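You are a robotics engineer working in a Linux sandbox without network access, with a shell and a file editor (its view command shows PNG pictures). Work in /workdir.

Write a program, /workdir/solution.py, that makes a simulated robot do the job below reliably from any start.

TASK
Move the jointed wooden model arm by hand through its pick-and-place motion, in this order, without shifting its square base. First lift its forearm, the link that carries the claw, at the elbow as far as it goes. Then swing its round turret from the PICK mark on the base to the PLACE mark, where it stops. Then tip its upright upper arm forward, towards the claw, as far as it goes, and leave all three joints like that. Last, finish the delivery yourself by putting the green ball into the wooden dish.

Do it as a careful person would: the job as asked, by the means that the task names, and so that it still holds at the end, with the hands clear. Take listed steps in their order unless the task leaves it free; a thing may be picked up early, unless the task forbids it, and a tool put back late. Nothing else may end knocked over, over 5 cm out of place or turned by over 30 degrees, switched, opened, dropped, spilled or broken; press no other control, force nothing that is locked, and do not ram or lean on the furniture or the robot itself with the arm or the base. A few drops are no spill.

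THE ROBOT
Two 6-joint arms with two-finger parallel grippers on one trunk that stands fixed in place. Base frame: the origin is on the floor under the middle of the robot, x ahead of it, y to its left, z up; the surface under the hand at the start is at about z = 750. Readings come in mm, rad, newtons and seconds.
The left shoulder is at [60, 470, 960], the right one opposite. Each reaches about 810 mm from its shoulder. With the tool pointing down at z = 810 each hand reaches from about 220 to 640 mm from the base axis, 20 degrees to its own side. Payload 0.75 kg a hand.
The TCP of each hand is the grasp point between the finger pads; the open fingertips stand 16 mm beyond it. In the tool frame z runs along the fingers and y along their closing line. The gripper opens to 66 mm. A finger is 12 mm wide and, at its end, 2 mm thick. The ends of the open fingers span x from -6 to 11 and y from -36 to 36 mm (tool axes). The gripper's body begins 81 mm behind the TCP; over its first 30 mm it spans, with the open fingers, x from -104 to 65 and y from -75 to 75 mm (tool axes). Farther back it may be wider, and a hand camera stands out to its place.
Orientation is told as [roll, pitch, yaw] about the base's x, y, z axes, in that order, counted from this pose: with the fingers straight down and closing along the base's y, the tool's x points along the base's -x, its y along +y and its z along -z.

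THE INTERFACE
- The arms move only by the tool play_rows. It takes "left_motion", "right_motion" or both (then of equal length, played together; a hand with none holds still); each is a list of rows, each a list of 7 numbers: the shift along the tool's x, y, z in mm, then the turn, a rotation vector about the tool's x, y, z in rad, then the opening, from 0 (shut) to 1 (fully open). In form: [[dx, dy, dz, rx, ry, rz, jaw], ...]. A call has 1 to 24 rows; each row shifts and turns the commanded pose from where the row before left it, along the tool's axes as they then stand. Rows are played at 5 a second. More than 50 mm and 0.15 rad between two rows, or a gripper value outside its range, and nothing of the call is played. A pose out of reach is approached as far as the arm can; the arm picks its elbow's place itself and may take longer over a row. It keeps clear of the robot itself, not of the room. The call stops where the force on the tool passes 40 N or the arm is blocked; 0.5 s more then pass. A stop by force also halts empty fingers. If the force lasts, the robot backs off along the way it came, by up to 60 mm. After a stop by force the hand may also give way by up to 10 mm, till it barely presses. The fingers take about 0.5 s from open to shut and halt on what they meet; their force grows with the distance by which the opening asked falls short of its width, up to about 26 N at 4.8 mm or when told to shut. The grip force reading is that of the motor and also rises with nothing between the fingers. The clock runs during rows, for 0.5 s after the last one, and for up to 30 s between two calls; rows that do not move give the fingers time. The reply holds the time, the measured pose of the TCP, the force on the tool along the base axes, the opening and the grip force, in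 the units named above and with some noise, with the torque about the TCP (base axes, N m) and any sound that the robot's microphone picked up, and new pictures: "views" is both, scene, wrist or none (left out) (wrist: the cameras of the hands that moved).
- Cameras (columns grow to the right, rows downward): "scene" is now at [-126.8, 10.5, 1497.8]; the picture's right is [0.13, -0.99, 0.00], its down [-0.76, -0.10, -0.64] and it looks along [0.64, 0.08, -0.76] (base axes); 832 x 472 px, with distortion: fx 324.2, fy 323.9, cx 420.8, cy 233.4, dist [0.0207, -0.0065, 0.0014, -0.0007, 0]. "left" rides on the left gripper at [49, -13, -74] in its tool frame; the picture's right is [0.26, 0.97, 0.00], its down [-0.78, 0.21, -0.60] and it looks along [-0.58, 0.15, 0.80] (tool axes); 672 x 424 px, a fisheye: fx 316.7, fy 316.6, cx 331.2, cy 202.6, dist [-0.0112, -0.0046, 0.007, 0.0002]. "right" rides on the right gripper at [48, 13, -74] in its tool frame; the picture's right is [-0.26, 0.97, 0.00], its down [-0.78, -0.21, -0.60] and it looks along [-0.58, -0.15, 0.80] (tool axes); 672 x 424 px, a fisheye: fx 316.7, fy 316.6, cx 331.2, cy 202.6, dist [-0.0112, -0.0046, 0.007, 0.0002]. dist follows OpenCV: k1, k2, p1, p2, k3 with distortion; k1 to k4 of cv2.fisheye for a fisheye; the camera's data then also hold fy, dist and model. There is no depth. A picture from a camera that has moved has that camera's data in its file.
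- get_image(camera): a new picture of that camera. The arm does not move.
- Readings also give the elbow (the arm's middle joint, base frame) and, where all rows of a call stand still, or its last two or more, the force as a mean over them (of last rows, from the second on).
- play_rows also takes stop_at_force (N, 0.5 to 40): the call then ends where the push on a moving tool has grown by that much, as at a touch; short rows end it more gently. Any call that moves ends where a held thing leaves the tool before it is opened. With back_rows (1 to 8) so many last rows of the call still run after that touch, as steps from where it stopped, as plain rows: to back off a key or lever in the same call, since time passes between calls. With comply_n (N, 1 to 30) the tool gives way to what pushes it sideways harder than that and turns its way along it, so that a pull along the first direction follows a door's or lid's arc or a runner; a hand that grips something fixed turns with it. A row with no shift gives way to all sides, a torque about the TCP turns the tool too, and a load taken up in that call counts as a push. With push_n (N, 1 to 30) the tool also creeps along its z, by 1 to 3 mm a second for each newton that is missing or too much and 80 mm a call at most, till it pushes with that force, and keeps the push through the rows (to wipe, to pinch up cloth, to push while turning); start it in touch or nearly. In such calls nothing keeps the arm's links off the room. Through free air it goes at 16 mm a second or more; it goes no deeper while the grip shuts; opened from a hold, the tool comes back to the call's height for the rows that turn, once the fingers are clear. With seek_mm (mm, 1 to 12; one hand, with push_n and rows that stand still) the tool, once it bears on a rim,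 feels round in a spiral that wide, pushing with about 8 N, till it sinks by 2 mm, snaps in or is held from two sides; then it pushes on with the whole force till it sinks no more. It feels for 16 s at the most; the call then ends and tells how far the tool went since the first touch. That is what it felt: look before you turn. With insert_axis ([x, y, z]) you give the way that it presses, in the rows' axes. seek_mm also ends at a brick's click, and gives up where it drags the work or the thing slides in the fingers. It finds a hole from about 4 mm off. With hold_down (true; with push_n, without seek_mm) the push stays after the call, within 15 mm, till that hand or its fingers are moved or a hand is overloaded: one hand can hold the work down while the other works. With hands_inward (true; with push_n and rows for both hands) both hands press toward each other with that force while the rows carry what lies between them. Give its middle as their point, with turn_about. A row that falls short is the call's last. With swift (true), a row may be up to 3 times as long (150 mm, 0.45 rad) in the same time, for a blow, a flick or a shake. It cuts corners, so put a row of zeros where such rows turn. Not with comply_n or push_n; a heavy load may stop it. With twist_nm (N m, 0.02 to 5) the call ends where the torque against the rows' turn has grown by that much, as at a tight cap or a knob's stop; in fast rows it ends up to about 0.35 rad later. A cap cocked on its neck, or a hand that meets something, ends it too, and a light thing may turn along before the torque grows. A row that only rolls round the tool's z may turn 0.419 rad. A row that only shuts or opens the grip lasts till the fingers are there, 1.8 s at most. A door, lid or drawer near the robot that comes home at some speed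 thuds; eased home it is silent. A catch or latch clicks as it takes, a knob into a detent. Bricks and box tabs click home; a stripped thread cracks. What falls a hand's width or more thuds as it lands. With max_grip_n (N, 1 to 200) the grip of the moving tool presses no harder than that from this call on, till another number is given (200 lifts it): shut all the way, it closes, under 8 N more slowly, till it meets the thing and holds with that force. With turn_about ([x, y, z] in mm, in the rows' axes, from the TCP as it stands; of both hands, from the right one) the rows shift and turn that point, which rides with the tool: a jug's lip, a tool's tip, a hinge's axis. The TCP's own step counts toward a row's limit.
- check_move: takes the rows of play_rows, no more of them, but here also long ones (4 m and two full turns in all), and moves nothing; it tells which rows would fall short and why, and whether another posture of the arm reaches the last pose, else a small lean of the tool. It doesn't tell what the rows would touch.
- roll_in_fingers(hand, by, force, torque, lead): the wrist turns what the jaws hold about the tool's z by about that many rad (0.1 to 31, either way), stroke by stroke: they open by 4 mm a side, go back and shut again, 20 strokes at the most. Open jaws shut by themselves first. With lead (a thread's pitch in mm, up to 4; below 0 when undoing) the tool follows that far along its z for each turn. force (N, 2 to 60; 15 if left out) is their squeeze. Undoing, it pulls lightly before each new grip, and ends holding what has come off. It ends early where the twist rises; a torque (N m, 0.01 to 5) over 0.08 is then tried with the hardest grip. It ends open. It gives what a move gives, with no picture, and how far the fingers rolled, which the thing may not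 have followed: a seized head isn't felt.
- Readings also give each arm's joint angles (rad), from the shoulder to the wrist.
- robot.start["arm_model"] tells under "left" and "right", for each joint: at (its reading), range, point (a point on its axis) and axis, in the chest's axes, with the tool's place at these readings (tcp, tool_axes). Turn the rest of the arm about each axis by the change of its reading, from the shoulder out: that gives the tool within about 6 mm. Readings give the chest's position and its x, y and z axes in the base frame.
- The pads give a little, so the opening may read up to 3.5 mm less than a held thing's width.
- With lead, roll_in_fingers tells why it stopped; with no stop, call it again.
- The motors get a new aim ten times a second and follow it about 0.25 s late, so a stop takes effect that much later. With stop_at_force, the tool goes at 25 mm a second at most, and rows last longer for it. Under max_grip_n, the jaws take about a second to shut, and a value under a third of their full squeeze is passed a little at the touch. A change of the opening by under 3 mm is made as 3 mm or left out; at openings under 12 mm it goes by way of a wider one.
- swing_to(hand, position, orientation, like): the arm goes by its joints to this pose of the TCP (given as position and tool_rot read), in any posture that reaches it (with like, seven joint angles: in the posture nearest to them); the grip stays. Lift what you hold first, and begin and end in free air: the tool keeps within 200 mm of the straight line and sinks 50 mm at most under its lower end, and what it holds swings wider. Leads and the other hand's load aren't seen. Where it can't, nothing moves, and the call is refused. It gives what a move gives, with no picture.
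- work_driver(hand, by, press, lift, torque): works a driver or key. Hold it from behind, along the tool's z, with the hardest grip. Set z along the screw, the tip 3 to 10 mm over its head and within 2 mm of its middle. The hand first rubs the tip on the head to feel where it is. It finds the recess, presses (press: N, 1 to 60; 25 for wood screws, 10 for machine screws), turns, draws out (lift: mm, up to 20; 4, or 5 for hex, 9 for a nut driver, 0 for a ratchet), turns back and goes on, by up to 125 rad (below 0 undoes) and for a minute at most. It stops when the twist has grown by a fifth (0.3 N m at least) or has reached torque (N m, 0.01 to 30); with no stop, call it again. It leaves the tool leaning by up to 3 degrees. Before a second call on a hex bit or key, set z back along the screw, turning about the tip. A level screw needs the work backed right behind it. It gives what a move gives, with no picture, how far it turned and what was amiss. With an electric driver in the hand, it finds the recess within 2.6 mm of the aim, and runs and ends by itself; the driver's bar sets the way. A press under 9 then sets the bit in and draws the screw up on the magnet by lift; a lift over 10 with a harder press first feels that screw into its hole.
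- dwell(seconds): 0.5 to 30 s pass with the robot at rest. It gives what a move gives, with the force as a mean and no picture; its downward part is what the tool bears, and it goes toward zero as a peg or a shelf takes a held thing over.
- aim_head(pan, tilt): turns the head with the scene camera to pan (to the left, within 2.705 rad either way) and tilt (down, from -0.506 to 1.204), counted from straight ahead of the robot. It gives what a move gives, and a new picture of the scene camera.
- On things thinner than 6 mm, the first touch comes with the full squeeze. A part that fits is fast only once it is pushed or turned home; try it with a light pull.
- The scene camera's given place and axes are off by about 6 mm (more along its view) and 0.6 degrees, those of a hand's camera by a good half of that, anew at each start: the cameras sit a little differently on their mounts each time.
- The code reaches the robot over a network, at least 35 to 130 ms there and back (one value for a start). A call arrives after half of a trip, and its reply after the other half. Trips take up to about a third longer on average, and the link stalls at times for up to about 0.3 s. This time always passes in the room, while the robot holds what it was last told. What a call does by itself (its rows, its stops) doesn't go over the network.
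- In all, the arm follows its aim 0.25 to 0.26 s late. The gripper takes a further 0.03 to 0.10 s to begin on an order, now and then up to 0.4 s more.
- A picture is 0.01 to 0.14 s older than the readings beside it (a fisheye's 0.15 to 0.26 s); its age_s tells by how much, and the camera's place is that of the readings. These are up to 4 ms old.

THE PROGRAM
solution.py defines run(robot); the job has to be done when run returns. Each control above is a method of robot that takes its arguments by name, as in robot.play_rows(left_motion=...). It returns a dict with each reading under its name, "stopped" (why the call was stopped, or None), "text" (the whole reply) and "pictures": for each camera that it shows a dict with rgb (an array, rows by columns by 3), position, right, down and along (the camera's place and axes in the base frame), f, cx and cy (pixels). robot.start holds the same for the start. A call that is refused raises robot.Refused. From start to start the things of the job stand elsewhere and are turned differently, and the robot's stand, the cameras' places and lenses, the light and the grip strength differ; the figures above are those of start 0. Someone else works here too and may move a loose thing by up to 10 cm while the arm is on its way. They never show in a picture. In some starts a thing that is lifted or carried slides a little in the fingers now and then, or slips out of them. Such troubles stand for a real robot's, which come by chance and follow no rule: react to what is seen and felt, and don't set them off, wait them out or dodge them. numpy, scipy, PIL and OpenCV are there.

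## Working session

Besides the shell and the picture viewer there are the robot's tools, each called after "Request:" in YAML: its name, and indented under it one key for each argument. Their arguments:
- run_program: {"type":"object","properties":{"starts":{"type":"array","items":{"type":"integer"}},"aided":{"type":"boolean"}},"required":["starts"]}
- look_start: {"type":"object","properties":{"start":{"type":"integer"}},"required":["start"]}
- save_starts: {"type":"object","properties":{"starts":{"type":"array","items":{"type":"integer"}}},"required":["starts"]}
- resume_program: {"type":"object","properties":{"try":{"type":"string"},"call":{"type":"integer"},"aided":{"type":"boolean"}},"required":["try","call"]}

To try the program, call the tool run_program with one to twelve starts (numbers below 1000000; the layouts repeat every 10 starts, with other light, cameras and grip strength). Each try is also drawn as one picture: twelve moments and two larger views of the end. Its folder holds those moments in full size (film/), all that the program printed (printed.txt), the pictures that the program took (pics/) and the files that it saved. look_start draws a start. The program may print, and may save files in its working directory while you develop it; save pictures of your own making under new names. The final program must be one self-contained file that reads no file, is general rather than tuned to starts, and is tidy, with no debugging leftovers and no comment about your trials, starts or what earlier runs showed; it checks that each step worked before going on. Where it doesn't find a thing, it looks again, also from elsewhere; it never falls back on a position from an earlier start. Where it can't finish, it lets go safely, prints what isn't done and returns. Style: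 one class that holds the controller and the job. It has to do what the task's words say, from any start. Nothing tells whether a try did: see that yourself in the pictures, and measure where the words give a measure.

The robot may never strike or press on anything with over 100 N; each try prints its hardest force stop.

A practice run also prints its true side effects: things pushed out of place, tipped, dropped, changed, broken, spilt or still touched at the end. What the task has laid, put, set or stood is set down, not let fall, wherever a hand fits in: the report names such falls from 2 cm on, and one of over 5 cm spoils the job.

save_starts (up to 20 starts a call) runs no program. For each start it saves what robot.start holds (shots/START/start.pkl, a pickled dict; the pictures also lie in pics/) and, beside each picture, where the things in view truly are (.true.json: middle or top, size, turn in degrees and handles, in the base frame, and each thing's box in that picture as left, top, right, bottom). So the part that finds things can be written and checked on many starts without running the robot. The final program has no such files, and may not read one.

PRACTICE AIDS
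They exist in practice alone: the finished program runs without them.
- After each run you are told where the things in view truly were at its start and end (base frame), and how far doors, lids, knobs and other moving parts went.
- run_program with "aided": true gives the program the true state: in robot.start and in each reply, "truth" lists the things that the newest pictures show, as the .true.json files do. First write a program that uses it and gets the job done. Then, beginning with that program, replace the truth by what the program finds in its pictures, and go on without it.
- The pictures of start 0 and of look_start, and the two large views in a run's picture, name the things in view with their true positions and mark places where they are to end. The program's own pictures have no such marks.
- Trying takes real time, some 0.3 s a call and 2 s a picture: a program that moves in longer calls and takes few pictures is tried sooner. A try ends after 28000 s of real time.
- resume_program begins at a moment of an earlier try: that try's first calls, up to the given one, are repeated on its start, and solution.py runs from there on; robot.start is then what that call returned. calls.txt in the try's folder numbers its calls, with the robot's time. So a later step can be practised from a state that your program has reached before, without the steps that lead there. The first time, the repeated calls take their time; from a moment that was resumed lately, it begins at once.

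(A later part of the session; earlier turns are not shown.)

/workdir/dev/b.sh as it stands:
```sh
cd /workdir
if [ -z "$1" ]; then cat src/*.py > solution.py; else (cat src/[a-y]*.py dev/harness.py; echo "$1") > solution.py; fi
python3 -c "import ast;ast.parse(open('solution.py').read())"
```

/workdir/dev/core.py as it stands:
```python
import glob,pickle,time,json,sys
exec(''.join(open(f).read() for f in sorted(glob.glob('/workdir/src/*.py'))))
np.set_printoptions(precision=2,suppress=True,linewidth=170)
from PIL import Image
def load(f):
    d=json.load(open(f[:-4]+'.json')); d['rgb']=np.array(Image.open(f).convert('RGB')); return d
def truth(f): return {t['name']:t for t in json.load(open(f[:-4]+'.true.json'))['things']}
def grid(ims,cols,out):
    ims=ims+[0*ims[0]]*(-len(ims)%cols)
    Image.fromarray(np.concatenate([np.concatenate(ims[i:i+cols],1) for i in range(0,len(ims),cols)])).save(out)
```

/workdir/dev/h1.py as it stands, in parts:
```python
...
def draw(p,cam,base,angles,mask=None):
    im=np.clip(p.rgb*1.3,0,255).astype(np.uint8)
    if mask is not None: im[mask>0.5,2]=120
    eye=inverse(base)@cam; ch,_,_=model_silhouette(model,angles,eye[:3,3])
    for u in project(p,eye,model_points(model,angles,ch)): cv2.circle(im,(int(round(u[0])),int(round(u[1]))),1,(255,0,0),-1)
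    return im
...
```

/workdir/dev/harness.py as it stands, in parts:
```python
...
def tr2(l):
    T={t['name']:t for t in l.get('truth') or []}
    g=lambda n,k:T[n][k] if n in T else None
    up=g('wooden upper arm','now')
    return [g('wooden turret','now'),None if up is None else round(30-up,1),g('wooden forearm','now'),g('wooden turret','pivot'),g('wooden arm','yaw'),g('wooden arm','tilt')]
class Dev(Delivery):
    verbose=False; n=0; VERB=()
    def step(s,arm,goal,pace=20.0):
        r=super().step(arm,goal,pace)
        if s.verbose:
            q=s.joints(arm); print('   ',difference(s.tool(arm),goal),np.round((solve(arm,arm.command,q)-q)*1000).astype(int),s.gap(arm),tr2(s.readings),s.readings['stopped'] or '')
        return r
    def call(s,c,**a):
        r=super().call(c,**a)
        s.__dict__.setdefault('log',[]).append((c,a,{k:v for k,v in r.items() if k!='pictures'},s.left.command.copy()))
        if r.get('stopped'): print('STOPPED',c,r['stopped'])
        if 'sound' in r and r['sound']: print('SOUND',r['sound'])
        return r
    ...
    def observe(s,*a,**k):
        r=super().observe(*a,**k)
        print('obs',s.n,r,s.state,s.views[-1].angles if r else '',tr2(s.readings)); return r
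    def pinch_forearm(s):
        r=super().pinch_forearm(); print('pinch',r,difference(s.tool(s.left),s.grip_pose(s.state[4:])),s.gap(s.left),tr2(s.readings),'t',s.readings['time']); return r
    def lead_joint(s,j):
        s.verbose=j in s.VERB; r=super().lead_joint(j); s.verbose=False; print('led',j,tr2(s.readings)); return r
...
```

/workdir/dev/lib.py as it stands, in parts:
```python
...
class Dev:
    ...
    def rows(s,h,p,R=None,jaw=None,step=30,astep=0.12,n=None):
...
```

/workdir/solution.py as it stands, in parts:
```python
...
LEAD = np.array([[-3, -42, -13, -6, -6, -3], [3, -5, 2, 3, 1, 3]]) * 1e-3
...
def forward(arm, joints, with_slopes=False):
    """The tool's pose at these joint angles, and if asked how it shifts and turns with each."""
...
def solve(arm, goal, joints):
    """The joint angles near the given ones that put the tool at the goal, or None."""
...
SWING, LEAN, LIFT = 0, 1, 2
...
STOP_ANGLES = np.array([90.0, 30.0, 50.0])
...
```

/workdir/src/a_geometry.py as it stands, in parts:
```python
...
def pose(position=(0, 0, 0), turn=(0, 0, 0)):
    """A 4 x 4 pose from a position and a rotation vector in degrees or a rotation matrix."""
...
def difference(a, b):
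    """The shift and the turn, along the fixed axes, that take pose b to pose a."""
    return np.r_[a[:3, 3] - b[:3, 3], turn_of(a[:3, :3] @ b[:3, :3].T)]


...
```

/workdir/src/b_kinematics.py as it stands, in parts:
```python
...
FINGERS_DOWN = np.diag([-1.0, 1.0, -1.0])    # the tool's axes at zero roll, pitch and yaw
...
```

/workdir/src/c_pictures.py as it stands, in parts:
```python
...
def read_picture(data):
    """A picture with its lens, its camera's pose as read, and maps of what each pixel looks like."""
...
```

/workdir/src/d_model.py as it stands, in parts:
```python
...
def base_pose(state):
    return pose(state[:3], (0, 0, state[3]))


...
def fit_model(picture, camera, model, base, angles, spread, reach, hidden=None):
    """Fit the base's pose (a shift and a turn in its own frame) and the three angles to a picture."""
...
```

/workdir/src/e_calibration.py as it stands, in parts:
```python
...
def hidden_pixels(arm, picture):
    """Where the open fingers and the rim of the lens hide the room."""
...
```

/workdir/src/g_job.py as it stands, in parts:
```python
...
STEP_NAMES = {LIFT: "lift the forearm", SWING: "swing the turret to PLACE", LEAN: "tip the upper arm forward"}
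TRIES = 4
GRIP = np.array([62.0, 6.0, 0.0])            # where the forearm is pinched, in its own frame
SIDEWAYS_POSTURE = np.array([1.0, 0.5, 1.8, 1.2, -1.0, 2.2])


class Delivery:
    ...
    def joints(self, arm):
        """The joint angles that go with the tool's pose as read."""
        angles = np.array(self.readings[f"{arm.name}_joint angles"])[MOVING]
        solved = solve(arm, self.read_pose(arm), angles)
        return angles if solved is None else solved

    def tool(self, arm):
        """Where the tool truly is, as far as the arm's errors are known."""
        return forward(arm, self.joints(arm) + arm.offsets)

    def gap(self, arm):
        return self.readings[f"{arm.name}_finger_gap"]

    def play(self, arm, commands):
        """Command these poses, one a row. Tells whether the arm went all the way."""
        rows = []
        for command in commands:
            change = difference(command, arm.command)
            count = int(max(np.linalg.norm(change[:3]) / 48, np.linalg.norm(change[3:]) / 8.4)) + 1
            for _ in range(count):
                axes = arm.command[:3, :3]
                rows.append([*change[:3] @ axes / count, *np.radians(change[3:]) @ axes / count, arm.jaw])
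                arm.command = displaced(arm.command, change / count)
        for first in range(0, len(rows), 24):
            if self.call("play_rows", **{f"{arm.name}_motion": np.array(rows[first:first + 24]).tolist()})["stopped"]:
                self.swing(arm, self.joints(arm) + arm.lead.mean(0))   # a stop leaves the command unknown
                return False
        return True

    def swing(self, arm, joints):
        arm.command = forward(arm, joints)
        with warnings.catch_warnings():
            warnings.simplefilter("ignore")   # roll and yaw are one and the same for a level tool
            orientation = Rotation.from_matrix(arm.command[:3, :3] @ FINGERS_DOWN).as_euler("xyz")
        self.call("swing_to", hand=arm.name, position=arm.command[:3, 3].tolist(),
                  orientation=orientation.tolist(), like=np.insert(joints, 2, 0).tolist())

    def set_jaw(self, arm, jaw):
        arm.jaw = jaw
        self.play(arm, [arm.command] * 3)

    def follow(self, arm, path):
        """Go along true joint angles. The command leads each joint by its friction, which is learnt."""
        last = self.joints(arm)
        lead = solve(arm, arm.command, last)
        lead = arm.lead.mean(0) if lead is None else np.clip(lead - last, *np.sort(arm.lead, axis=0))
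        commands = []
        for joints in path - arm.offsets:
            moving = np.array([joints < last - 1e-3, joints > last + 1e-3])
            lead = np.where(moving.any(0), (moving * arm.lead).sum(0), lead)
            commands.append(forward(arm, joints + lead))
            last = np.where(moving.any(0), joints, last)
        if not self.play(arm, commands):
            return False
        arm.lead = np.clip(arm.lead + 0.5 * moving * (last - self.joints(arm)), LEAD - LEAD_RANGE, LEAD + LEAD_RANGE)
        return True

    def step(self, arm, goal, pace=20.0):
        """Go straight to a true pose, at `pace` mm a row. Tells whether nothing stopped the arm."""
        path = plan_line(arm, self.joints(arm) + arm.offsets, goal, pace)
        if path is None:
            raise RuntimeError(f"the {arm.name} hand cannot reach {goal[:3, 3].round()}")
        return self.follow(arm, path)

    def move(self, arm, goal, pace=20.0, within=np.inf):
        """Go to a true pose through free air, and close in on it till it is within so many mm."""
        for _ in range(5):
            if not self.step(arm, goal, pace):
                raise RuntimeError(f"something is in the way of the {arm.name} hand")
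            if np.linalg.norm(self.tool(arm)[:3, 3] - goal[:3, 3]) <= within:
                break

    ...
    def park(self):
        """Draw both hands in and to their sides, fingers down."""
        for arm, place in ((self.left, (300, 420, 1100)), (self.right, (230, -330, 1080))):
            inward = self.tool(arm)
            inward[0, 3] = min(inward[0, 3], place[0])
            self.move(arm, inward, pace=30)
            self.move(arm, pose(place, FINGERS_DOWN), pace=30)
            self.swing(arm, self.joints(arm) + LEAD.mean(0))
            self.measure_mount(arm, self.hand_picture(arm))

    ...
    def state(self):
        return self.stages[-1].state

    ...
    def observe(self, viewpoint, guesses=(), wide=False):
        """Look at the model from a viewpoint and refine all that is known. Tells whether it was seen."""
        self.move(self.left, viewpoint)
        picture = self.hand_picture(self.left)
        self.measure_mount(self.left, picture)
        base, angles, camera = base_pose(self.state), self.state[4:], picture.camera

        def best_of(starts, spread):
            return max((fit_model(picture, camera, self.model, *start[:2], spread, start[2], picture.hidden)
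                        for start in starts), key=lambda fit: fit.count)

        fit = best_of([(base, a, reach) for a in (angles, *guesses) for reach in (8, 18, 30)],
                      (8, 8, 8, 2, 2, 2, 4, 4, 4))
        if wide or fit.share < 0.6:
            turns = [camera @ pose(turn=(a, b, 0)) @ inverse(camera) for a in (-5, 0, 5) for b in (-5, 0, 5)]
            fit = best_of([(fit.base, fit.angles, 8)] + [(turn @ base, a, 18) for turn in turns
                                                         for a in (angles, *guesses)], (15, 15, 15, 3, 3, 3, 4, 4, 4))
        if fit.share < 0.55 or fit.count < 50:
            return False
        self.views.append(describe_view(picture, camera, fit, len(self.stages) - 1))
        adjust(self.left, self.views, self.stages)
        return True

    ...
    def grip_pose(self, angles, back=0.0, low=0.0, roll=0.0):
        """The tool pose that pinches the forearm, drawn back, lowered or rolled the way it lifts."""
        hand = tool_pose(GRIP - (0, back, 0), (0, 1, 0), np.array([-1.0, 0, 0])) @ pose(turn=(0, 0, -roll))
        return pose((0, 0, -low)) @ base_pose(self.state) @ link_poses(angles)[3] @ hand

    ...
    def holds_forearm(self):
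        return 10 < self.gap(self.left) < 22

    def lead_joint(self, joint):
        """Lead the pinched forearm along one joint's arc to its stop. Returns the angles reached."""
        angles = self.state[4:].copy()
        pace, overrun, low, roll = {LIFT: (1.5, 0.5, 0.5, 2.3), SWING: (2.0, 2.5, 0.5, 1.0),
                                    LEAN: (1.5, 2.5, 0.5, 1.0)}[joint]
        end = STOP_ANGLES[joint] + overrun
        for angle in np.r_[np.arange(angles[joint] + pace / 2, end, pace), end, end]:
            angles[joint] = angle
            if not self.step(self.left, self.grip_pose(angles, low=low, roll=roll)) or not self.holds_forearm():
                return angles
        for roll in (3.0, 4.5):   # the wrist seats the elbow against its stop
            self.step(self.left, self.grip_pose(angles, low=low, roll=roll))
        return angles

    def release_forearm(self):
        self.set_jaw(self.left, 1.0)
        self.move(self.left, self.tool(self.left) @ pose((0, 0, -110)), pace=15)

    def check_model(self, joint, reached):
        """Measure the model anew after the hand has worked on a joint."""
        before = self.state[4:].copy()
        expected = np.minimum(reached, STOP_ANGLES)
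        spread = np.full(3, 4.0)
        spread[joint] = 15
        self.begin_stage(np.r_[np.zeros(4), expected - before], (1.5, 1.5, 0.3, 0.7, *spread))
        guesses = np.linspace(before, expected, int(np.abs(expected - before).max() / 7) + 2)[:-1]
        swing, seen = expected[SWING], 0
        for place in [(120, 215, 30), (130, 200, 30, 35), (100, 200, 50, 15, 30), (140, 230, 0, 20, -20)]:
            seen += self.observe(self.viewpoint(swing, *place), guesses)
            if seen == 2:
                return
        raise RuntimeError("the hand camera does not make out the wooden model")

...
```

```bash
cd /workdir && python3 - <<'E'
import pickle
arm,log=pickle.load(open('runs/013_start1/log.pkl','rb'))
for i,(c,a,r,cmd) in enumerate(log):
    extra=[l for l in r.get('text','').split('\n') if not l.startswith(('left_','right_','chest','head','time','truth','left joints allow','right joints allow'))]
    if extra and c!='get_image': print(i,c,extra)
for i in (144,145,146,147): print(i,[[round(v,4) for v in r] for r in log[i][1]['left_motion']],log[i][2]['left_joint angles'],log[i][2]['time'])
print(log[147][2]['text'][:1500]); print(log[147][2].keys())
E
grep -n "" runs/012_start1/calls.txt | grep -v -E "play_rows$|dwell$|get_image$"
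```

```text
147 play_rows ["left hand out of reach, approached as far as the arm can: row 1 (row 1: the arm can't take that pose from this posture; short by 0.0 mm and 0.07 rad)"]
144 [[1.0264, 2.5234, -0.936, -0.0146, 0.0015, -0.0041, 0.0]] [0.344, 0.763, 0.0, 1.388, -1.431, -1.34, -0.054] 189.3
145 [[2.2504, -6.2483, -0.8795, 0.0028, 0.0124, -0.0537, 0.0]] [0.344, 0.764, 0.0, 1.393, -1.417, -1.339, -0.044] 190.3
146 [[0.0762, -2.4652, -0.0253, 0.0143, 0.0019, -0.0217, 0.0]] [0.344, 0.764, 0.0, 1.393, -1.417, -1.339, -0.026] 191.1
147 [[0.0, 0.0, 0.0, 0.0, 0.0, 0.0, 1.0], [0.0, 0.0, 0.0, 0.0, 0.0, 0.0, 1.0], [0.0, 0.0, 0.0, 0.0, 0.0, 0.0, 1.0]] [0.344, 0.764, 0.0, 1.393, -1.415, -1.339, -0.035] 193.0
time: 193.0
left_position: [517.8, 101.8, 969.2]
left_tool_rot: [1.569, -0.571, 3.075]
left_wrist_force: [-4.7, 2.0, 0.7]
left_mean force: [-5.25, 1.09, 0.92]
left_wrist_torque: [0.2, -0.09, 0.16]
left_finger_gap: 65.5
left_grasp_force: 0.1
left_joint angles: [0.344, 0.764, 0.0, 1.393, -1.415, -1.339, -0.035]
left_elbow: [296.0, 384.9, 1135.0]
left hand out of reach, approached as far as the arm can: row 1 (row 1: the arm can't take that pose from this posture; short by 0.0 mm and 0.07 rad)
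right_position: [226.8, -331.8, 1089.5]
right_tool_rot: [0.04, -0.03, 0.002]
right_wrist_force: [0.2, 0.2, -0.5]
right_mean force: [0.37, -0.17, 0.22]
right_wrist_torque: [0.02, 0.03, 0.03]
right_finger_gap: 65.9
right_grasp_force: 0.1
right_joint angles: [0.679, -0.496, 0.0, 1.944, 0.012, 1.648, 0.677]
right_elbow: [-9.8, -527.1, 1252.0]
left joints allow a turn about the tool's z of: [2.967, -2.967]
chest position: [-0.0, 0.0, 960.1]
chest axes: [[1.0, 0.0, 0.0], [0.0, 1.0, 0.0], [0.0, 0.0, 1.0]]
head pan, tilt: [0.056, 0.846]
dict_keys(['stopped', 'text', 'time', 'left_position', 'left_tool_rot', 'left_wrist_force', 'left_mean force', 'left_wrist_torque', 'left_finger_gap', 'left_grasp_force', 'left_joint angles', 'left_elbow', 'left hand out of reach, approached as far as the arm can', 'right_position', 'right_tool_rot', 'right_wrist_force', 'right_mean force', 'right_wrist_torque', 'right_finger_gap', 'right_grasp_force', 'right_joint angles', 'right_elbow', "left joints allow a turn about the tool's z of", 'chest position', 'chest axes', 'head pan, tilt', 'truth'])
3:3 4.2 s swing_to
8:8 9.9 s swing_to
12:12 15.7 s swing_to
```

```bash
cd /workdir && python3 - <<'E'
exec(open('/workdir/dev/core.py').read())
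arm,log=pickle.load(open('runs/013_start1/log.pkl','rb'))
def rd(d): return pose(d['left_position'],Rotation.from_euler('xyz',d['left_tool_rot']).as_matrix()@FINGERS_DOWN)
for i in (62,63,64,65,126,127,128,129,130,133,143,144,145,146,147,148,149,152):
    c,a,r,cmd=log[i]; print(i,c,difference(rd(r),cmd),r['left_tool_rot'],Rotation.from_matrix(cmd[:3,:3]@FINGERS_DOWN).as_euler('xyz').round(3).tolist())
E
```

```text
62 play_rows [-3.31 -7.5   1.23  3.07 -0.58 -0.99] [1.592, -0.613, -1.594] [1.58, -0.667, -1.57]
63 play_rows [-3.41 -7.4   0.83  3.19 -0.49 -1.  ] [1.59, -0.611, -1.593] [1.58, -0.667, -1.57]
64 play_rows [  2.6   -1.31 -27.29   2.66   1.46  -0.16] [1.576, -0.604, -1.583] [1.609, -0.65, -1.599]
65 play_rows [ -0.21 -11.52 -24.2   49.09   1.59   0.51] [-1.581, 0.719, 1.559] [3.003, 1.533, -0.132]
126 play_rows [-1.19 -8.14 10.77 -1.22 -3.5  -0.31] [1.557, -0.588, 3.078] [1.535, -0.65, 3.096]
127 play_rows [-1.04 -8.13 10.81 -1.27 -3.6  -0.24] [1.557, -0.613, 3.079] [1.534, -0.677, 3.097]
128 play_rows [ 0.16 -0.43 -5.09  0.4   0.39 -0.09] [1.525, -0.684, 3.101] [1.534, -0.677, 3.097]
129 play_rows [  0.65  -1.55 -22.81   0.4    2.76   0.13] [1.506, -0.721, 3.112] [1.513, -0.673, 3.105]
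130 play_rows [-3.06 -1.25 -7.94  0.3   1.46 -0.22] [0.744, 1.552, 2.299] [-0.965, 1.555, 0.594]
133 play_rows [  3.02   2.06 -29.01   0.23   3.23   0.32] [0.011, 0.937, 1.55] [-0.084, 0.938, 1.468]
143 play_rows [-3.86 -4.76 -3.66  0.22 -0.05 -0.06] [1.554, -0.543, 3.08] [1.558, -0.544, 3.079]
144 play_rows [-6.1  -5.42 -5.3   0.72 -0.37 -0.88] [1.557, -0.542, 3.073] [1.572, -0.548, 3.08]
145 play_rows [-3.92 -6.47  1.9  -0.51 -2.28 -0.92] [1.569, -0.561, 3.075] [1.561, -0.601, 3.095]
146 play_rows [-2.6  -6.58  3.98 -1.26 -2.45 -0.56] [1.569, -0.579, 3.075] [1.545, -0.623, 3.098]
147 play_rows [-2.7  -6.88  4.18 -1.29 -2.91 -0.57] [1.569, -0.571, 3.075] [1.545, -0.623, 3.098]
148 play_rows [  1.42  -0.3  -25.87  -1.55  -1.13  -0.25] [1.595, -0.515, 3.054] [1.566, -0.537, 3.073]
149 play_rows [-1.4  -0.72 -7.67 -1.86 -2.46 -0.9 ] [-1.625, 1.496, -0.092] [-0.848, 1.53, 0.7]
152 play_rows [ -2.34   4.85 -29.97  -1.69  -0.49  -0.23] [-0.136, 0.957, 1.4] [-0.114, 0.929, 1.422]
```

```bash
cd /workdir && cat > dev/h3.py <<'E'
exec(open('/workdir/dev/h1.py').read().split("if __name__")[0])
def loadp(f):
    d=pickle.load(open(f,'rb')); p=read_picture(d['data']); p.joints,p.on_tool,p.camera=d['joints'],d['on_tool'],d['camera']; p.hidden=hidden_pixels(d['arm'],p); p.truth={t['name']:t for t in d['truth'] or []}; p.state=d['state']; p.arm=d['arm']
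    return p
def tangles(p):
    T=p.truth; return np.array([T['wooden turret']['now'],30-T['wooden upper arm']['now'],T['wooden forearm']['now']])
if __name__=='__main__':
    ims=[]
    for f in sys.argv[1:]:
        p=loadp(f); a=tangles(p); b=fit_model(p,p.camera,model,base_pose(p.state),a,(8,8,8,2,2,2,4,4,4),12,p.hidden)
        print(f,b.share,b.count,b.angles-a,np.sqrt(np.diag(np.linalg.inv(b.information+1e-4*np.eye(9))))[6:]); ims.append(draw(p,p.camera,b.base,b.angles))
    grid(ims,2,'view/m.png')
E
python3 dev/h3.py runs/013_start1/p1[0-3].pkl runs/012_start1/p1[45].pkl
```

```text
runs/013_start1/p10.pkl 0.9342105263157895 213 [-0.08 -0.03 -0.27] [2.13 0.77 0.76]
runs/013_start1/p11.pkl 0.8949771689497716 196 [-1.47 -0.78 -2.1 ] [1.34 1.15 1.45]
runs/013_start1/p12.pkl 0.8603603603603603 191 [0.42 0.15 0.11] [3.08 0.75 1.03]
runs/013_start1/p13.pkl 0.7668161434977578 171 [-0.5  -0.28 -1.35] [1.77 1.14 1.51]
runs/012_start1/p14.pkl 0.8543689320388349 176 [ 1.7  -0.79  0.39] [1.73 1.08 1.08]
runs/012_start1/p15.pkl 0.880184331797235 191 [-1.34  2.51  0.42] [1.55 2.6  3.11]
```

View /workdir/view/m.png

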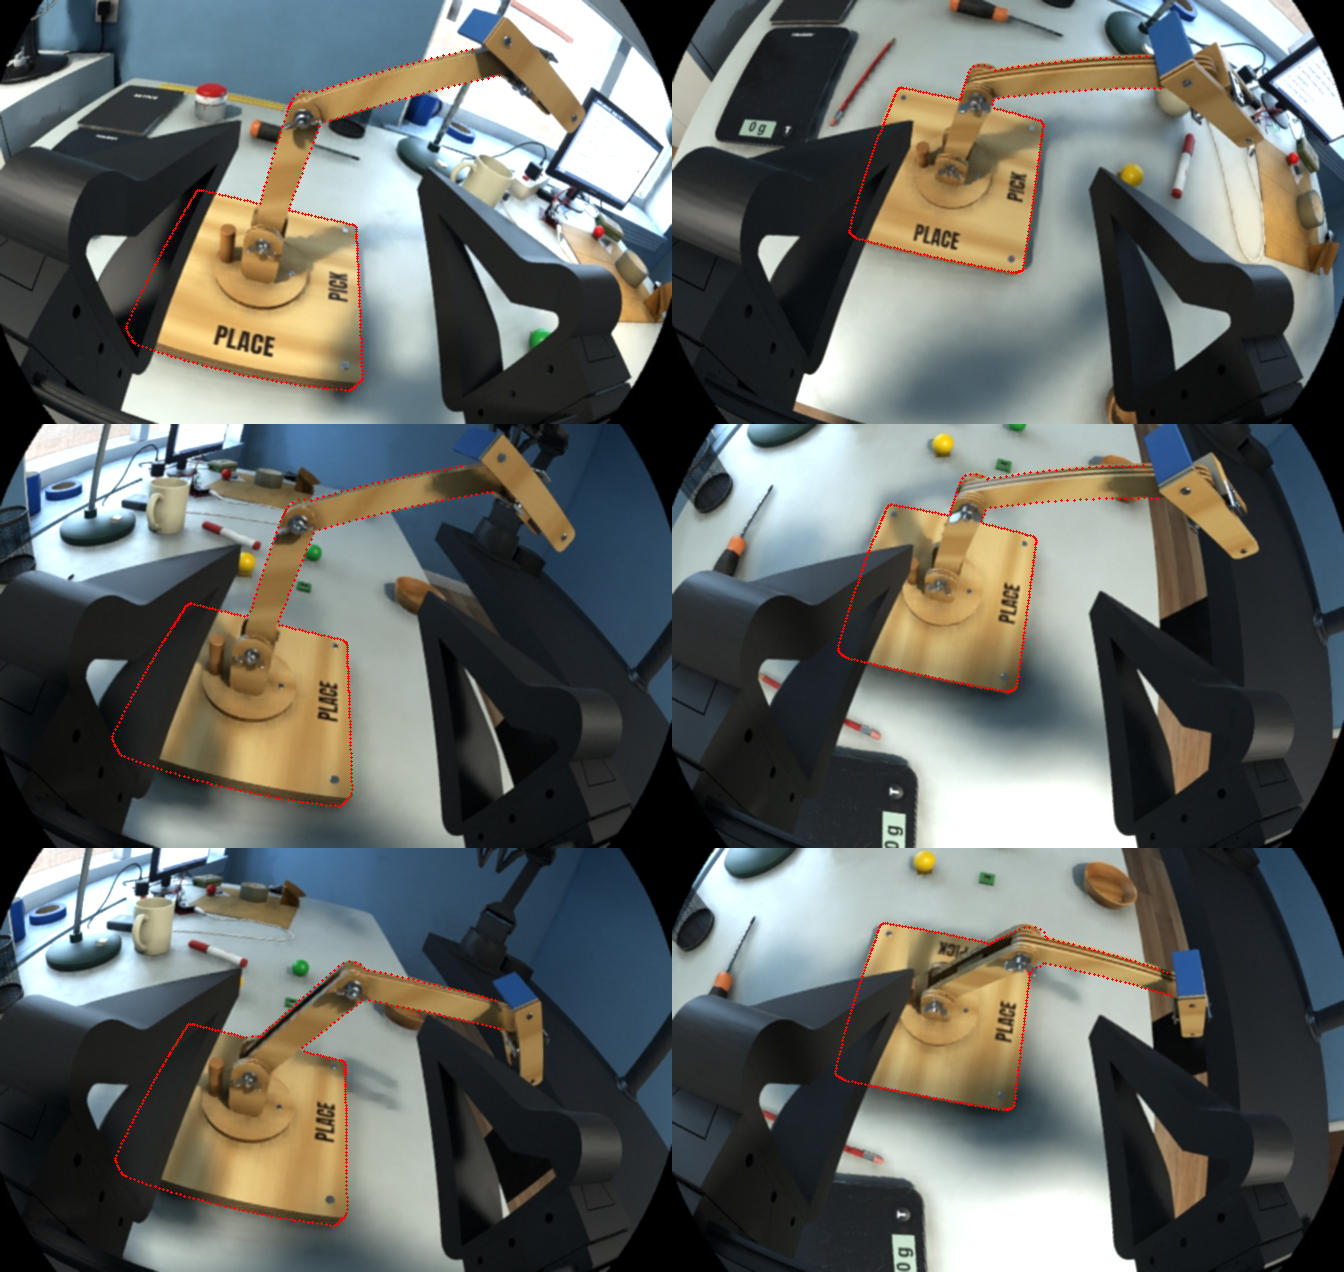

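```bash
cd /workdir && python3 - <<'E'
s=open('src/g_job.py').read()
s=s.replace("GRIP = np.array([62.0, 6.0, 0.0])","GRIP = np.array([88.0, 6.0, 0.0])")
s=s.replace('''        if fit.share < 0.55 or fit.count < 50:
''','''        fit = best_of([(fit.base, fit.angles, 5)], (15, 15, 15, 4, 4, 4, 10, 10, 10))   # forget the guess
        if fit.share < 0.55 or fit.count < 50:
''')
s=s.replace('''            if self.call("play_rows", **{f"{arm.name}_motion": np.array(rows[first:first + 24]).tolist()})["stopped"]:
                self.swing(arm, self.joints(arm) + arm.lead.mean(0))   # a stop leaves the command unknown
                return False
        return True
''','''            reply = self.call("play_rows", **{f"{arm.name}_motion": np.array(rows[first:first + 24]).tolist()})
            if reply["stopped"] or "out of reach" in reply["text"]:
                self.rest(arm)
                return False
        return True

    def rest(self, arm):
        """Command the arm to where it stands. After a stop this is the only way to know the command."""
        self.swing(arm, self.joints(arm) + LEAD.mean(0))
''')
s=s.replace("            self.swing(arm, self.joints(arm) + LEAD.mean(0))\n            self.measure","            self.rest(arm)\n            self.measure")
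s=s.replace("def follow(self, arm, path):","def follow(self, arm, path, learn):")
s=s.replace("arm.lead + 0.5 * moving","arm.lead + learn * moving")
s=s.replace("def step(self, arm, goal, pace=20.0):","def step(self, arm, goal, pace=20.0, learn=0.5):")
s=s.replace("return self.follow(arm, path)","return self.follow(arm, path, learn)")
a=s.index("    def lead_joint"); b=s.index("    def check_model")
s=s[:a]+'''    def lead_joint(self, joint):
        """Lead the pinched forearm along one joint's arc to its stop. Returns the angles reached."""
        angles = self.state[4:].copy()
        pace, overrun, low, roll, seat = PARAMS[joint]
        stop = STOP_ANGLES[joint]
        for angle in np.r_[np.arange(angles[joint] + pace / 2, stop + overrun, pace), stop + overrun]:
            angles[joint] = angle
            learn = 0.5 if angle < stop - 1.5 else 0.0   # no more force must build up against the stop
            if not (self.step(self.left, self.grip_pose(angles, low=low, roll=roll), learn=learn)
                    and self.holds_forearm()):
                return angles
        for change, roll in seat:   # the wrist seats the elbow against its stop
            self.step(self.left, self.grip_pose(angles + change, roll=roll), learn=0.0)
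        return angles

    def release_forearm(self):
        self.play(self.left, [forward(self.left, self.joints(self.left) + LEAD.mean(0))])
        self.set_jaw(self.left, 1.0)
        self.move(self.left, self.tool(self.left) @ pose((0, 0, -110)), pace=15)

'''+s[b:]
s=s.replace("TRIES = 4\n","""TRIES = 4
PARAMS = {LIFT: (1.5, 0.7, 0.0, 2.3, [((0, 0, 0), 3.5)]),
          SWING: (2.0, 1.5, -0.3, 1.5, [((0, 0, 1), 3.0)]),
          LEAN: (1.2, 1.0, 0.0, 0.5, [((0, 0, 0.7), 2.0), ((0, 0, 1.2), 3.0)])}
""")
open('src/g_job.py','w').write(s)
s=open('dev/harness.py').read()
s=s.replace("""    def step(s,arm,goal,pace=20.0):
        r=super().step(arm,goal,pace)
        if s.verbose:
            q=s.joints(arm); print('   ',difference(s.tool(arm),goal),np.round((solve(arm,arm.command,q)-q)*1000).astype(int),s.gap(arm),tr2(s.readings),s.readings['stopped'] or '')
""","""    def step(s,arm,goal,pace=20.0,learn=0.5):
        r=super().step(arm,goal,pace,learn); s.k+=1
        if s.verbose and (s.k%s.EVERY==0 or not learn):
            q=s.joints(arm); print('   ',difference(s.tool(arm),goal),np.round((solve(arm,arm.command,q)-q)*1000).astype(int),s.gap(arm),tr2(s.readings),s.readings['stopped'] or '')
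""").replace("n=0;","n=0; k=0; EVERY=4;")
s=s.replace("""    return [g('wooden turret','now'),None if up is None else round(30-up,1),g('wooden forearm','now'),g('wooden turret','pivot'),g('wooden arm','yaw'),g('wooden arm','tilt')]""",
"""    pv=g('wooden turret','pivot') or [0,0,777]
    return '<%s %s %s|%d,%d%s %s%s>'%(g('wooden turret','now'),None if up is None else round(30-up,1),g('wooden forearm','now'),pv[0],pv[1],'' if pv[2]==777 else ',z%d'%pv[2],g('wooden arm','yaw'),' TILT' if g('wooden arm','tilt') else '')""")
s=s.replace("""        if 'sound' in r""","""        if 'out of reach' in r.get('text',''): print('SHORT',[l for l in r['text'].split('\\n') if 'out of reach' in l])
        if 'sound' in r""")
s=s.replace("print('obs',s.n,r,s.state,s.views[-1].angles if r else '',tr2(s.readings)); return r","(len(s.stages)>1 or not r) and print('obs',s.n,r,s.state,s.views[-1].angles if r else ''); return r")
open('dev/harness.py','w').write(s)
E
sh dev/b.sh "Dev.VERB=(0,1,2)
def run(robot):
    try: Dev(robot).run()
    finally: print('.'*1500)"; cat > dev/p.sh <<'E'
cd /workdir; for d in runs/$1_*; do echo "== $d"; grep -v '^\.\.\.\.' $d/printed.txt | sed 's/\.0 / /g; s/  */ /g; s/\[ /[/g; s/\. / /g' | cut -c1-${2:-170}; done
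E
sed -i "s/'.'\*1500/''/" solution.py
```

```text
(no output)
```

Request:
run_program:
  starts: [1,6]
  aided: true

```text
start 1: the program ran to its end; ended at 225 s after 178 calls; force stops 0; side effects: none; picture: runs/014_start1/film.png
truly, at the start (base frame, mm): wooden forearm middle [593.0, -4.0, 946.0], turned to 21.9 degrees (shut 0.0, open 50.0); wooden turret middle [590.0, 113.0, 791.0], turned to 0.0 degrees (shut 0.0, open 90.0); wooden upper arm middle [590.0, 105.0, 884.0], turned to 25.0 degrees (shut 0.0, open 25.0); green ball middle [545.0, -239.0, 766.0], turned 172.0 degrees; wooden dish top [340.0, -179.0, 754.0], turned -176.0 degrees; upper wing nut middle [573.0, 100.0, 939.0], turned to -0.0 degrees (shut 0.0, open -180.0); blue claw tab middle [575.0, -47.0, 952.0], turned to -6.0 degrees (shut -6.0, open 16.0); wooden dish middle [340.0, -179.0, 765.0], turned -176.0 degrees; lower wing nut middle [567.0, 110.0, 830.0], turned to 0.0 degrees (shut 0.0, open -180.0); lamp shade middle [576.0, -304.0, 1127.0], turned to -0.0 degrees (shut 0.0, open -35.0); wooden arm middle [590.0, 110.0, 762.0], turned -90.0 degrees; green ball seat middle [550.0, -130.0, 752.0], turned -90.0 degrees
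truly, at the end (base frame, mm): wooden forearm middle [428.0, 111.0, 936.0], turned to 49.6 degrees (shut 0.0, open 50.0); wooden turret middle [590.0, 109.0, 791.0], turned to 90.0 degrees (shut 0.0, open 90.0); wooden upper arm middle [559.0, 110.0, 877.0], turned to -0.0 degrees (shut 0.0, open 25.0); green ball middle [545.0, -239.0, 766.0], turned 172.0 degrees; wooden dish top [340.0, -179.0, 754.0], turned -176.0 degrees; upper wing nut middle [532.0, 128.0, 925.0], turned to -0.0 degrees (shut 0.0, open -180.0); blue claw tab middle [385.0, 130.0, 944.0], turned to -6.0 degrees (shut -6.0, open 16.0); lower wing nut middle [588.0, 133.0, 830.0], turned to -0.0 degrees (shut 0.0, open -180.0); wooden arm middle [587.0, 109.0, 762.0], turned -92.0 degrees; kitchen scale tare button middle [599.0, 338.0, 769.0], slid to -0.0 (shut 0.0, open 2.0); pencil middle [710.0, 270.0, 754.0], turned -10.0 degrees; kitchen scale middle [680.0, 400.0, 759.0], turned -85.0 degrees; lamp shade middle [576.0, -304.0, 1127.0], turned to -0.0 degrees (shut 0.0, open -35.0); wooden dish middle [340.0, -179.0, 765.0], turned -176.0 degrees; yellow ball middle [650.0, -130.0, 770.0], turned -90.0 degrees; green ball seat middle [550.0, -130.0, 752.0], turned -90.0 degrees
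truly, parts that move: wooden forearm turns from 0 (shut) to 50 (open) degrees: 21.9 at the start, 20.9 to 50 on the way, 49.6 at the end; wooden turret turns from 0 (shut) to 90 (open) degrees: 0 at the start, 0 to 90 on the way, 90 at the end; wooden upper arm turns from 0 (shut) to 25 (open) degrees: 25 at the start, -0 to 25 on the way, -0 at the end; upper wing nut turns from 0 (shut) to -180 (open) degrees: -0 at the start, -0 to -0 on the way, -0 at the end; blue claw tab turns from -6 (shut) to 16 (open) degrees: -6 at the start, -6 to -6 on the way, -6 at the end; lower wing nut turns from 0 (shut) to -180 (open) degrees: 0 at the start, 0 to 0 on the way, -0 at the end; lamp shade turns from 0 (shut) to -35 (open) degrees: -0 at the start, -0 to -0 on the way, -0 at the end; kitchen scale tare button slides from 0 (shut) to 2 (open) mm: -0 at the start, -0 to -0 on the way, -0 at the end
  22] 14.0 <39.4 5.2 49.9|590,110 -90.0> 
    [-0.3  0.2  0.   0.7 -0.6 -0. ] [  0 -38   5  -2 -13  20] 14.0 <47.5 5.3 49.9|590,110 -90.0> 
    [-0.3 -0.2 -0.1  0.6 -0.9 -0.1] [  0 -40   6  -1  -6  20] 14.0 <55.4 5.4 49.9|590,110 -90.0> 
    [-0.  -0.4  0.1  0.6 -0.7  0. ] [ -2  -4 -10   0 -15  17] 14.0 <63.1 5.4 50.0|590,110 -90.0> 
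    [ 0.2 -0.2  0.2  0.2 -0.8  0.1] [ -3  -5  -8  -1 -14  18] 14.0 <71.2 5.4 50.0|590,110 -90.0> 
    [-0.3  0.   0.2  0.2 -0.7 -0.2] [ -2  -4  -6   8 -12  12] 14.0 <79.5 5.4 50.0|590,110 -90.0> 
    [-0.1 -0.3  0.4  0.1 -0.7  0. ] [ -2  -3  -4   5 -11  14] 14.0 <87.1 5.4 50.0|590,110 -90.0> 
    [-0.1 -0.2  0.3  0.1 -0.8  0. ] [ -3  -3  -5   5 -12  16] 14.0 <89.2 5.5 50.0|590,110 -90.0> 
    [-0.7 -0.9  0.3 -0.1 -0.7  0.1] [ -5  -2  -9  -1 -12  18] 14.0 <90.0 5.4 50.0|589,110 -90.0> 
    [-0.8 -1.5  0.4 -0.2 -0.6 -0.1] [-5 -5 -3  1 -9 15] 14.0 <90.0 5.4 50.0|589,110 -91.0> 
    [-1.7 -1.5 -0.6 -0.2 -2.5 -0.3] [-5 -7 -5  3  2 49] 14.0 <90.0 5.4 50.0|589,110 -91.0> 
led 0 <90.0 5.4 50.0|589,110 -91.0>
released <90.0 5.3 50.0|589,110 -91.0>
obs 12 True [588.  110.2 749.6 -90.5  90.    5.2  49.9] [90.5  5.3 50. ]
obs 13 True [587.7 109.5 749.2 -90.5  90.1   5.1  49.7] [88.4  4.3 47.4]
pinch True [ 0.1 -0.3 -0.2 -0.2 -0.2  0.1] 14.0 <89.9 5.4 49.4|589,110 -91.0> t 188.6
    [ 0.5 -0.4  0.4  0.2 -0.3  0.3] [  2 -44   6   2  -7   7] 14.0 <90.0 5.8 49.5|589,110 -91.0> 
    [ 0.9 -0.2  1.  -0.1 -0.  -0.1] [  5 -47  14   8  -5  -7] 14.0 <90.0 10.2 49.7|588,110 -91.0> 
    [ 0.2  0.2  1.   0.  -0.2 -0.1] [  6 -42  15  12  -6  -4] 13.7 <90.0 15.1 49.7|587,109 -91.0> 
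    [ 0.5  0.6  1.4 -0.2  0.   0.1] [ 6 -4  7  3 -6 -4] 14.0 <90.0 19.8 49.6|587,109 -91.0> 
    [-0.5 -0.1 -0.2 -0.1 -0.5  0.3] [ 6 -1  7  1 -8 12] 14.0 <89.7 25.1 49.5|587,109 -91.0> 
    [ 0.6 -0.3  0.8 -0.2 -0.1 -0. ] [ 7 -2 14  5 -5 -2] 14.0 <89.7 29.4 49.4|587,109 -91.0> 
    [ 1.2  0.1  1.4 -0.2 -0.2  0.1] [ 8  0 14  5 -4 -2] 13.7 <89.8 30.0 48.8|587,109 -91.0> 
    [ 0.7  0.1  1.3 -0.3 -0.5  0.2] [ 7  0 11 -2 -2  6] 13.7 <89.9 30.0 48.6|587,109 -91.0> 
    [ 1.4  0.3  1.7  0.2 -1.3  0.3] [  8 -39  11   2  -5  21] 14.0 <90.0 30.0 49.3|587,109 -91.0> 
    [ 1.1  0.5  1.2 -0.1 -2.   0.4] [  8   3   8  -3 -10  38] 14.0 <90.0 30.0 49.5|587,109 -92.0> 
led 1 <90.0 30.0 49.5|587,109 -92.0>
released <90.0 30.0 49.6|587,109 -92.0>
obs 14 True [585.8 109.1 749.3 -91.5  91.4  29.6  50.1] [92.2 29.3 50.3]
obs 15 True [585.4 108.5 748.7 -91.5  89.5  30.5  49.8] [88.4 33.6 50.8]

start 6: the program ran to its end; ended at 213 s after 174 calls; force stops 0; side effects: none; picture: runs/014_start6/film.png
truly, at the start (base frame, mm): wooden forearm middle [493.0, 96.0, 946.0], turned to 21.9 degrees (shut 0.0, open 50.0); wooden turret middle [490.0, 213.0, 791.0], turned to 0.0 degrees (shut 0.0, open 90.0); wooden upper arm middle [490.0, 205.0, 884.0], turned to 25.0 degrees (shut 0.0, open 25.0); green ball middle [453.0, 35.0, 766.0], turned 103.0 degrees; wooden dish top [332.0, -77.0, 754.0], turned -70.0 degrees; blue claw tab middle [475.0, 52.0, 952.0], turned to -6.0 degrees (shut -6.0, open 16.0); upper wing nut middle [473.0, 200.0, 939.0], turned to -0.0 degrees (shut 0.0, open -180.0); lamp shade middle [476.0, -204.0, 1127.0], turned to -0.0 degrees (shut 0.0, open -35.0); lower wing nut middle [467.0, 210.0, 830.0], turned to 0.0 degrees (shut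 0.0, open -180.0); wooden dish middle [332.0, -77.0, 765.0], turned -70.0 degrees; green ball seat middle [450.0, -30.0, 752.0], turned -90.0 degrees; lamp arm middle [643.0, -109.0, 1189.0], turned to -0.0 degrees (shut 0.0, open 30.0); wooden arm middle [490.0, 210.0, 762.0], turned -90.0 degrees; yellow ball middle [550.0, -30.0, 770.0], turned -90.0 degrees; yellow ball seat middle [550.0, -30.0, 752.0], turned -70.0 degrees; kitchen scale tare button middle [499.0, 438.0, 769.0], slid to -0.0 (shut 0.0, open 2.0)
truly, at the end (base frame, mm): wooden forearm middle [324.0, 218.0, 939.0], turned to 50.0 degrees (shut 0.0, open 50.0); wooden turret middle [484.0, 212.0, 791.0], turned to 88.8 degrees (shut 0.0, open 90.0); wooden upper arm middle [454.0, 213.0, 878.0], turned to 0.8 degrees (shut 0.0, open 25.0); green ball middle [453.0, 35.0, 766.0], turned 103.0 degrees; wooden dish top [332.0, -77.0, 754.0], turned -70.0 degrees; upper wing nut middle [428.0, 232.0, 926.0], turned to -0.0 degrees (shut 0.0, open -180.0); blue claw tab middle [281.0, 238.0, 948.0], turned to -6.0 degrees (shut -6.0, open 16.0); lower wing nut middle [482.0, 235.0, 830.0], turned to -0.0 degrees (shut 0.0, open -180.0); kitchen scale tare button middle [499.0, 438.0, 769.0], slid to -0.0 (shut 0.0, open 2.0); lamp shade middle [476.0, -204.0, 1127.0], turned to -0.0 degrees (shut 0.0, open -35.0); wooden arm middle [481.0, 212.0, 762.0], turned -94.0 degrees; pencil middle [610.0, 370.0, 754.0], turned -10.0 degrees; kitchen scale middle [580.0, 500.0, 759.0], turned -85.0 degrees; wooden dish middle [332.0, -77.0, 765.0], turned -70.0 degrees; yellow ball middle [550.0, -30.0, 770.0], turned -90.0 degrees; green ball seat middle [450.0, -30.0, 752.0], turned -90.0 degrees
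truly, parts that move: wooden forearm turns from 0 (shut) to 50 (open) degrees: 21.9 at the start, 21.3 to 50 on the way, 50 at the end; wooden turret turns from 0 (shut) to 90 (open) degrees: 0 at the start, 0 to 89.8 on the way, 88.8 at the end; wooden upper arm turns from 0 (shut) to 25 (open) degrees: 25 at the start, -0 to 25 on the way, 0.8 at the end; blue claw tab turns from -6 (shut) to 16 (open) degrees: -6 at the start, -6 to -6 on the way, -6 at the end; upper wing nut turns from 0 (shut) to -180 (open) degrees: -0 at the start, -0 to -0 on the way, -0 at the end; lamp shade turns from 0 (shut) to -35 (open) degrees: -0 at the start, -0 to -0 on the way, -0 at the end; lower wing nut turns from 0 (shut) to -180 (open) degrees: 0 at the start, 0 to 0 on the way, -0 at the end; lamp arm turns from 0 (shut) to 30 (open) degrees: -0 at the start, -0 to -0 on the way, -0 at the end
0|489,209 -91.0> 
    [-0.7 -0.3  0.4  0.2 -0.3 -0.3] [ -5 -47   4   0  -8   5] 13.6 <34.4 5.0 50.0|488,208 -91.0> 
    [-0.9 -0.5  0.3  0.2 -0.4 -0.2] [ -9 -44   0  -1  -7   8] 13.6 <42.1 5.0 50.0|487,209 -92.0> 
    [-0.2 -0.   0.9  0.  -0.3 -0.2] [ -8 -37   0   3  -8   6] 13.6 <49.4 5.0 50.0|487,210,z778 -92.0> 
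    [-1.4 -0.4 -0.2  0.2 -0.4 -0.2] [-11   0 -21   0  -7  12] 13.6 <56.9 5.0 50.0|486,210 -93.0> 
    [-0.4 -0.9  0.4  0.  -0.4 -0.3] [-10  -2 -14   8  -3   6] 13.6 <64.8 5.0 50.0|486,210 -93.0> 
    [-1.2 -1.3 -0.   0.2 -0.4 -0.3] [-13   2 -15   6  -9  10] 13.6 <72.8 5.0 50.0|486,210 -93.0> 
    [-1.3 -1.   0.4  0.1 -0.4 -0.4] [-11   3 -16   6  -6   7] 13.6 <81.3 5.0 50.0|486,211 -93.0> 
    [-0.8 -1.1  0.6 -0.4 -0.4 -0.5] [-11  -1  -8   5   6  10] 13.6 <87.3 5.0 50.0|486,211 -93.0> 
    [-1.4 -1.5  0.2 -0.1 -0.4 -0.2] [-14   4 -14   2  -3  12] 13.6 <89.0 5.0 50.0|486,211 -93.0> 
    [-1.2 -1.3  0.2 -0.3 -0.5 -0.4] [-13   1 -11   3   2  13] 13.6 <89.8 5.0 50.0|486,211 -93.0> 
    [-0.4 -0.   1.6 -0.2 -1.7 -0.2] [ -9 -40 -11   5  -2  29] 13.6 <88.9 5.0 50.0|485,212,z778 -94.0 TILT> 
led 0 <88.9 5.0 50.0|485,212,z778 -94.0 TILT>
released <88.9 5.9 50.0|485,213 -94.0>
obs 12 True [482.4 213.5 750.2 -93.3  89.    5.8  50. ] [89.6  6.  50.2]
obs 13 True [482.1 212.2 749.5 -93.3  89.    5.6  49.8] [88.   5.3 48.2]
pinch True [ 1.5 -0.2  0.4  0.2  0.2  0. ] 14.0 <88.8 5.6 50.0|485,213 -94.0> t 179.7
    [-0.3  0.5  0.6 -0.  -0.2 -0.2] [ 8 -1  7 11 -5 -2] 14.0 <89.1 9.8 50.0|483,212 -94.0> 
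    [ 0.1  0.1  0.   0.1 -0.7  0.1] [  8 -39   6  -1   3   7] 14.0 <88.9 14.2 49.0|483,212 -94.0> 
    [ 0.8  0.1  0.8 -0.1 -0.4 -0. ] [10 -2  8 -1 -4  0] 14.0 <88.9 18.5 49.0|482,212 -94.0> 
    [ 0.8  0.1  0.8 -0.2 -0.4  0. ] [10  1 12  4 -3  2] 14.0 <88.7 23.4 48.9|482,212 -94.0> 
    [-0.1  0.7  0.2  0.1 -0.5  0.2] [-2  6  6 -4 -8  5] 14.0 <88.9 28.6 48.9|482,212 -94.0> 
    [-0.2  0.9  0.  -0.  -0.5  0.2] [10  4  6  2 -6  8] 14.0 <88.9 29.8 48.9|482,212 -94.0> 
    [ 0.9  0.1  1.6 -0.1 -0.1  0.3] [ 8  7  5 -2 -6 -4] 14.0 <88.7 30.0 48.9|482,212 -94.0> 
    [ 0.6  0.1  0.5 -0.2 -1.8  0.3] [ 8  3  4 -8 -6 35] 14.0 <88.6 30.0 48.9|482,212 -94.0> 
    [ 0.9  0.3  3.3 -0.2 -1.5  0.2] [  9 -30 -12  -5  -5  20] 14.0 <88.8 29.3 50.0|481,212 -94.0> 
led 1 <88.8 29.3 50.0|481,212 -94.0>
released <88.8 29.2 50.0|481,212 -94.0>
obs 14 True [478.4 213.1 749.5 -93.8  90.1  28.5  50.1] [90.9 28.3 50.3]
obs 15 True [478.2 212.3 748.8 -93.7  88.3  29.6  50.1] [87.8 32.4 51.4]
```

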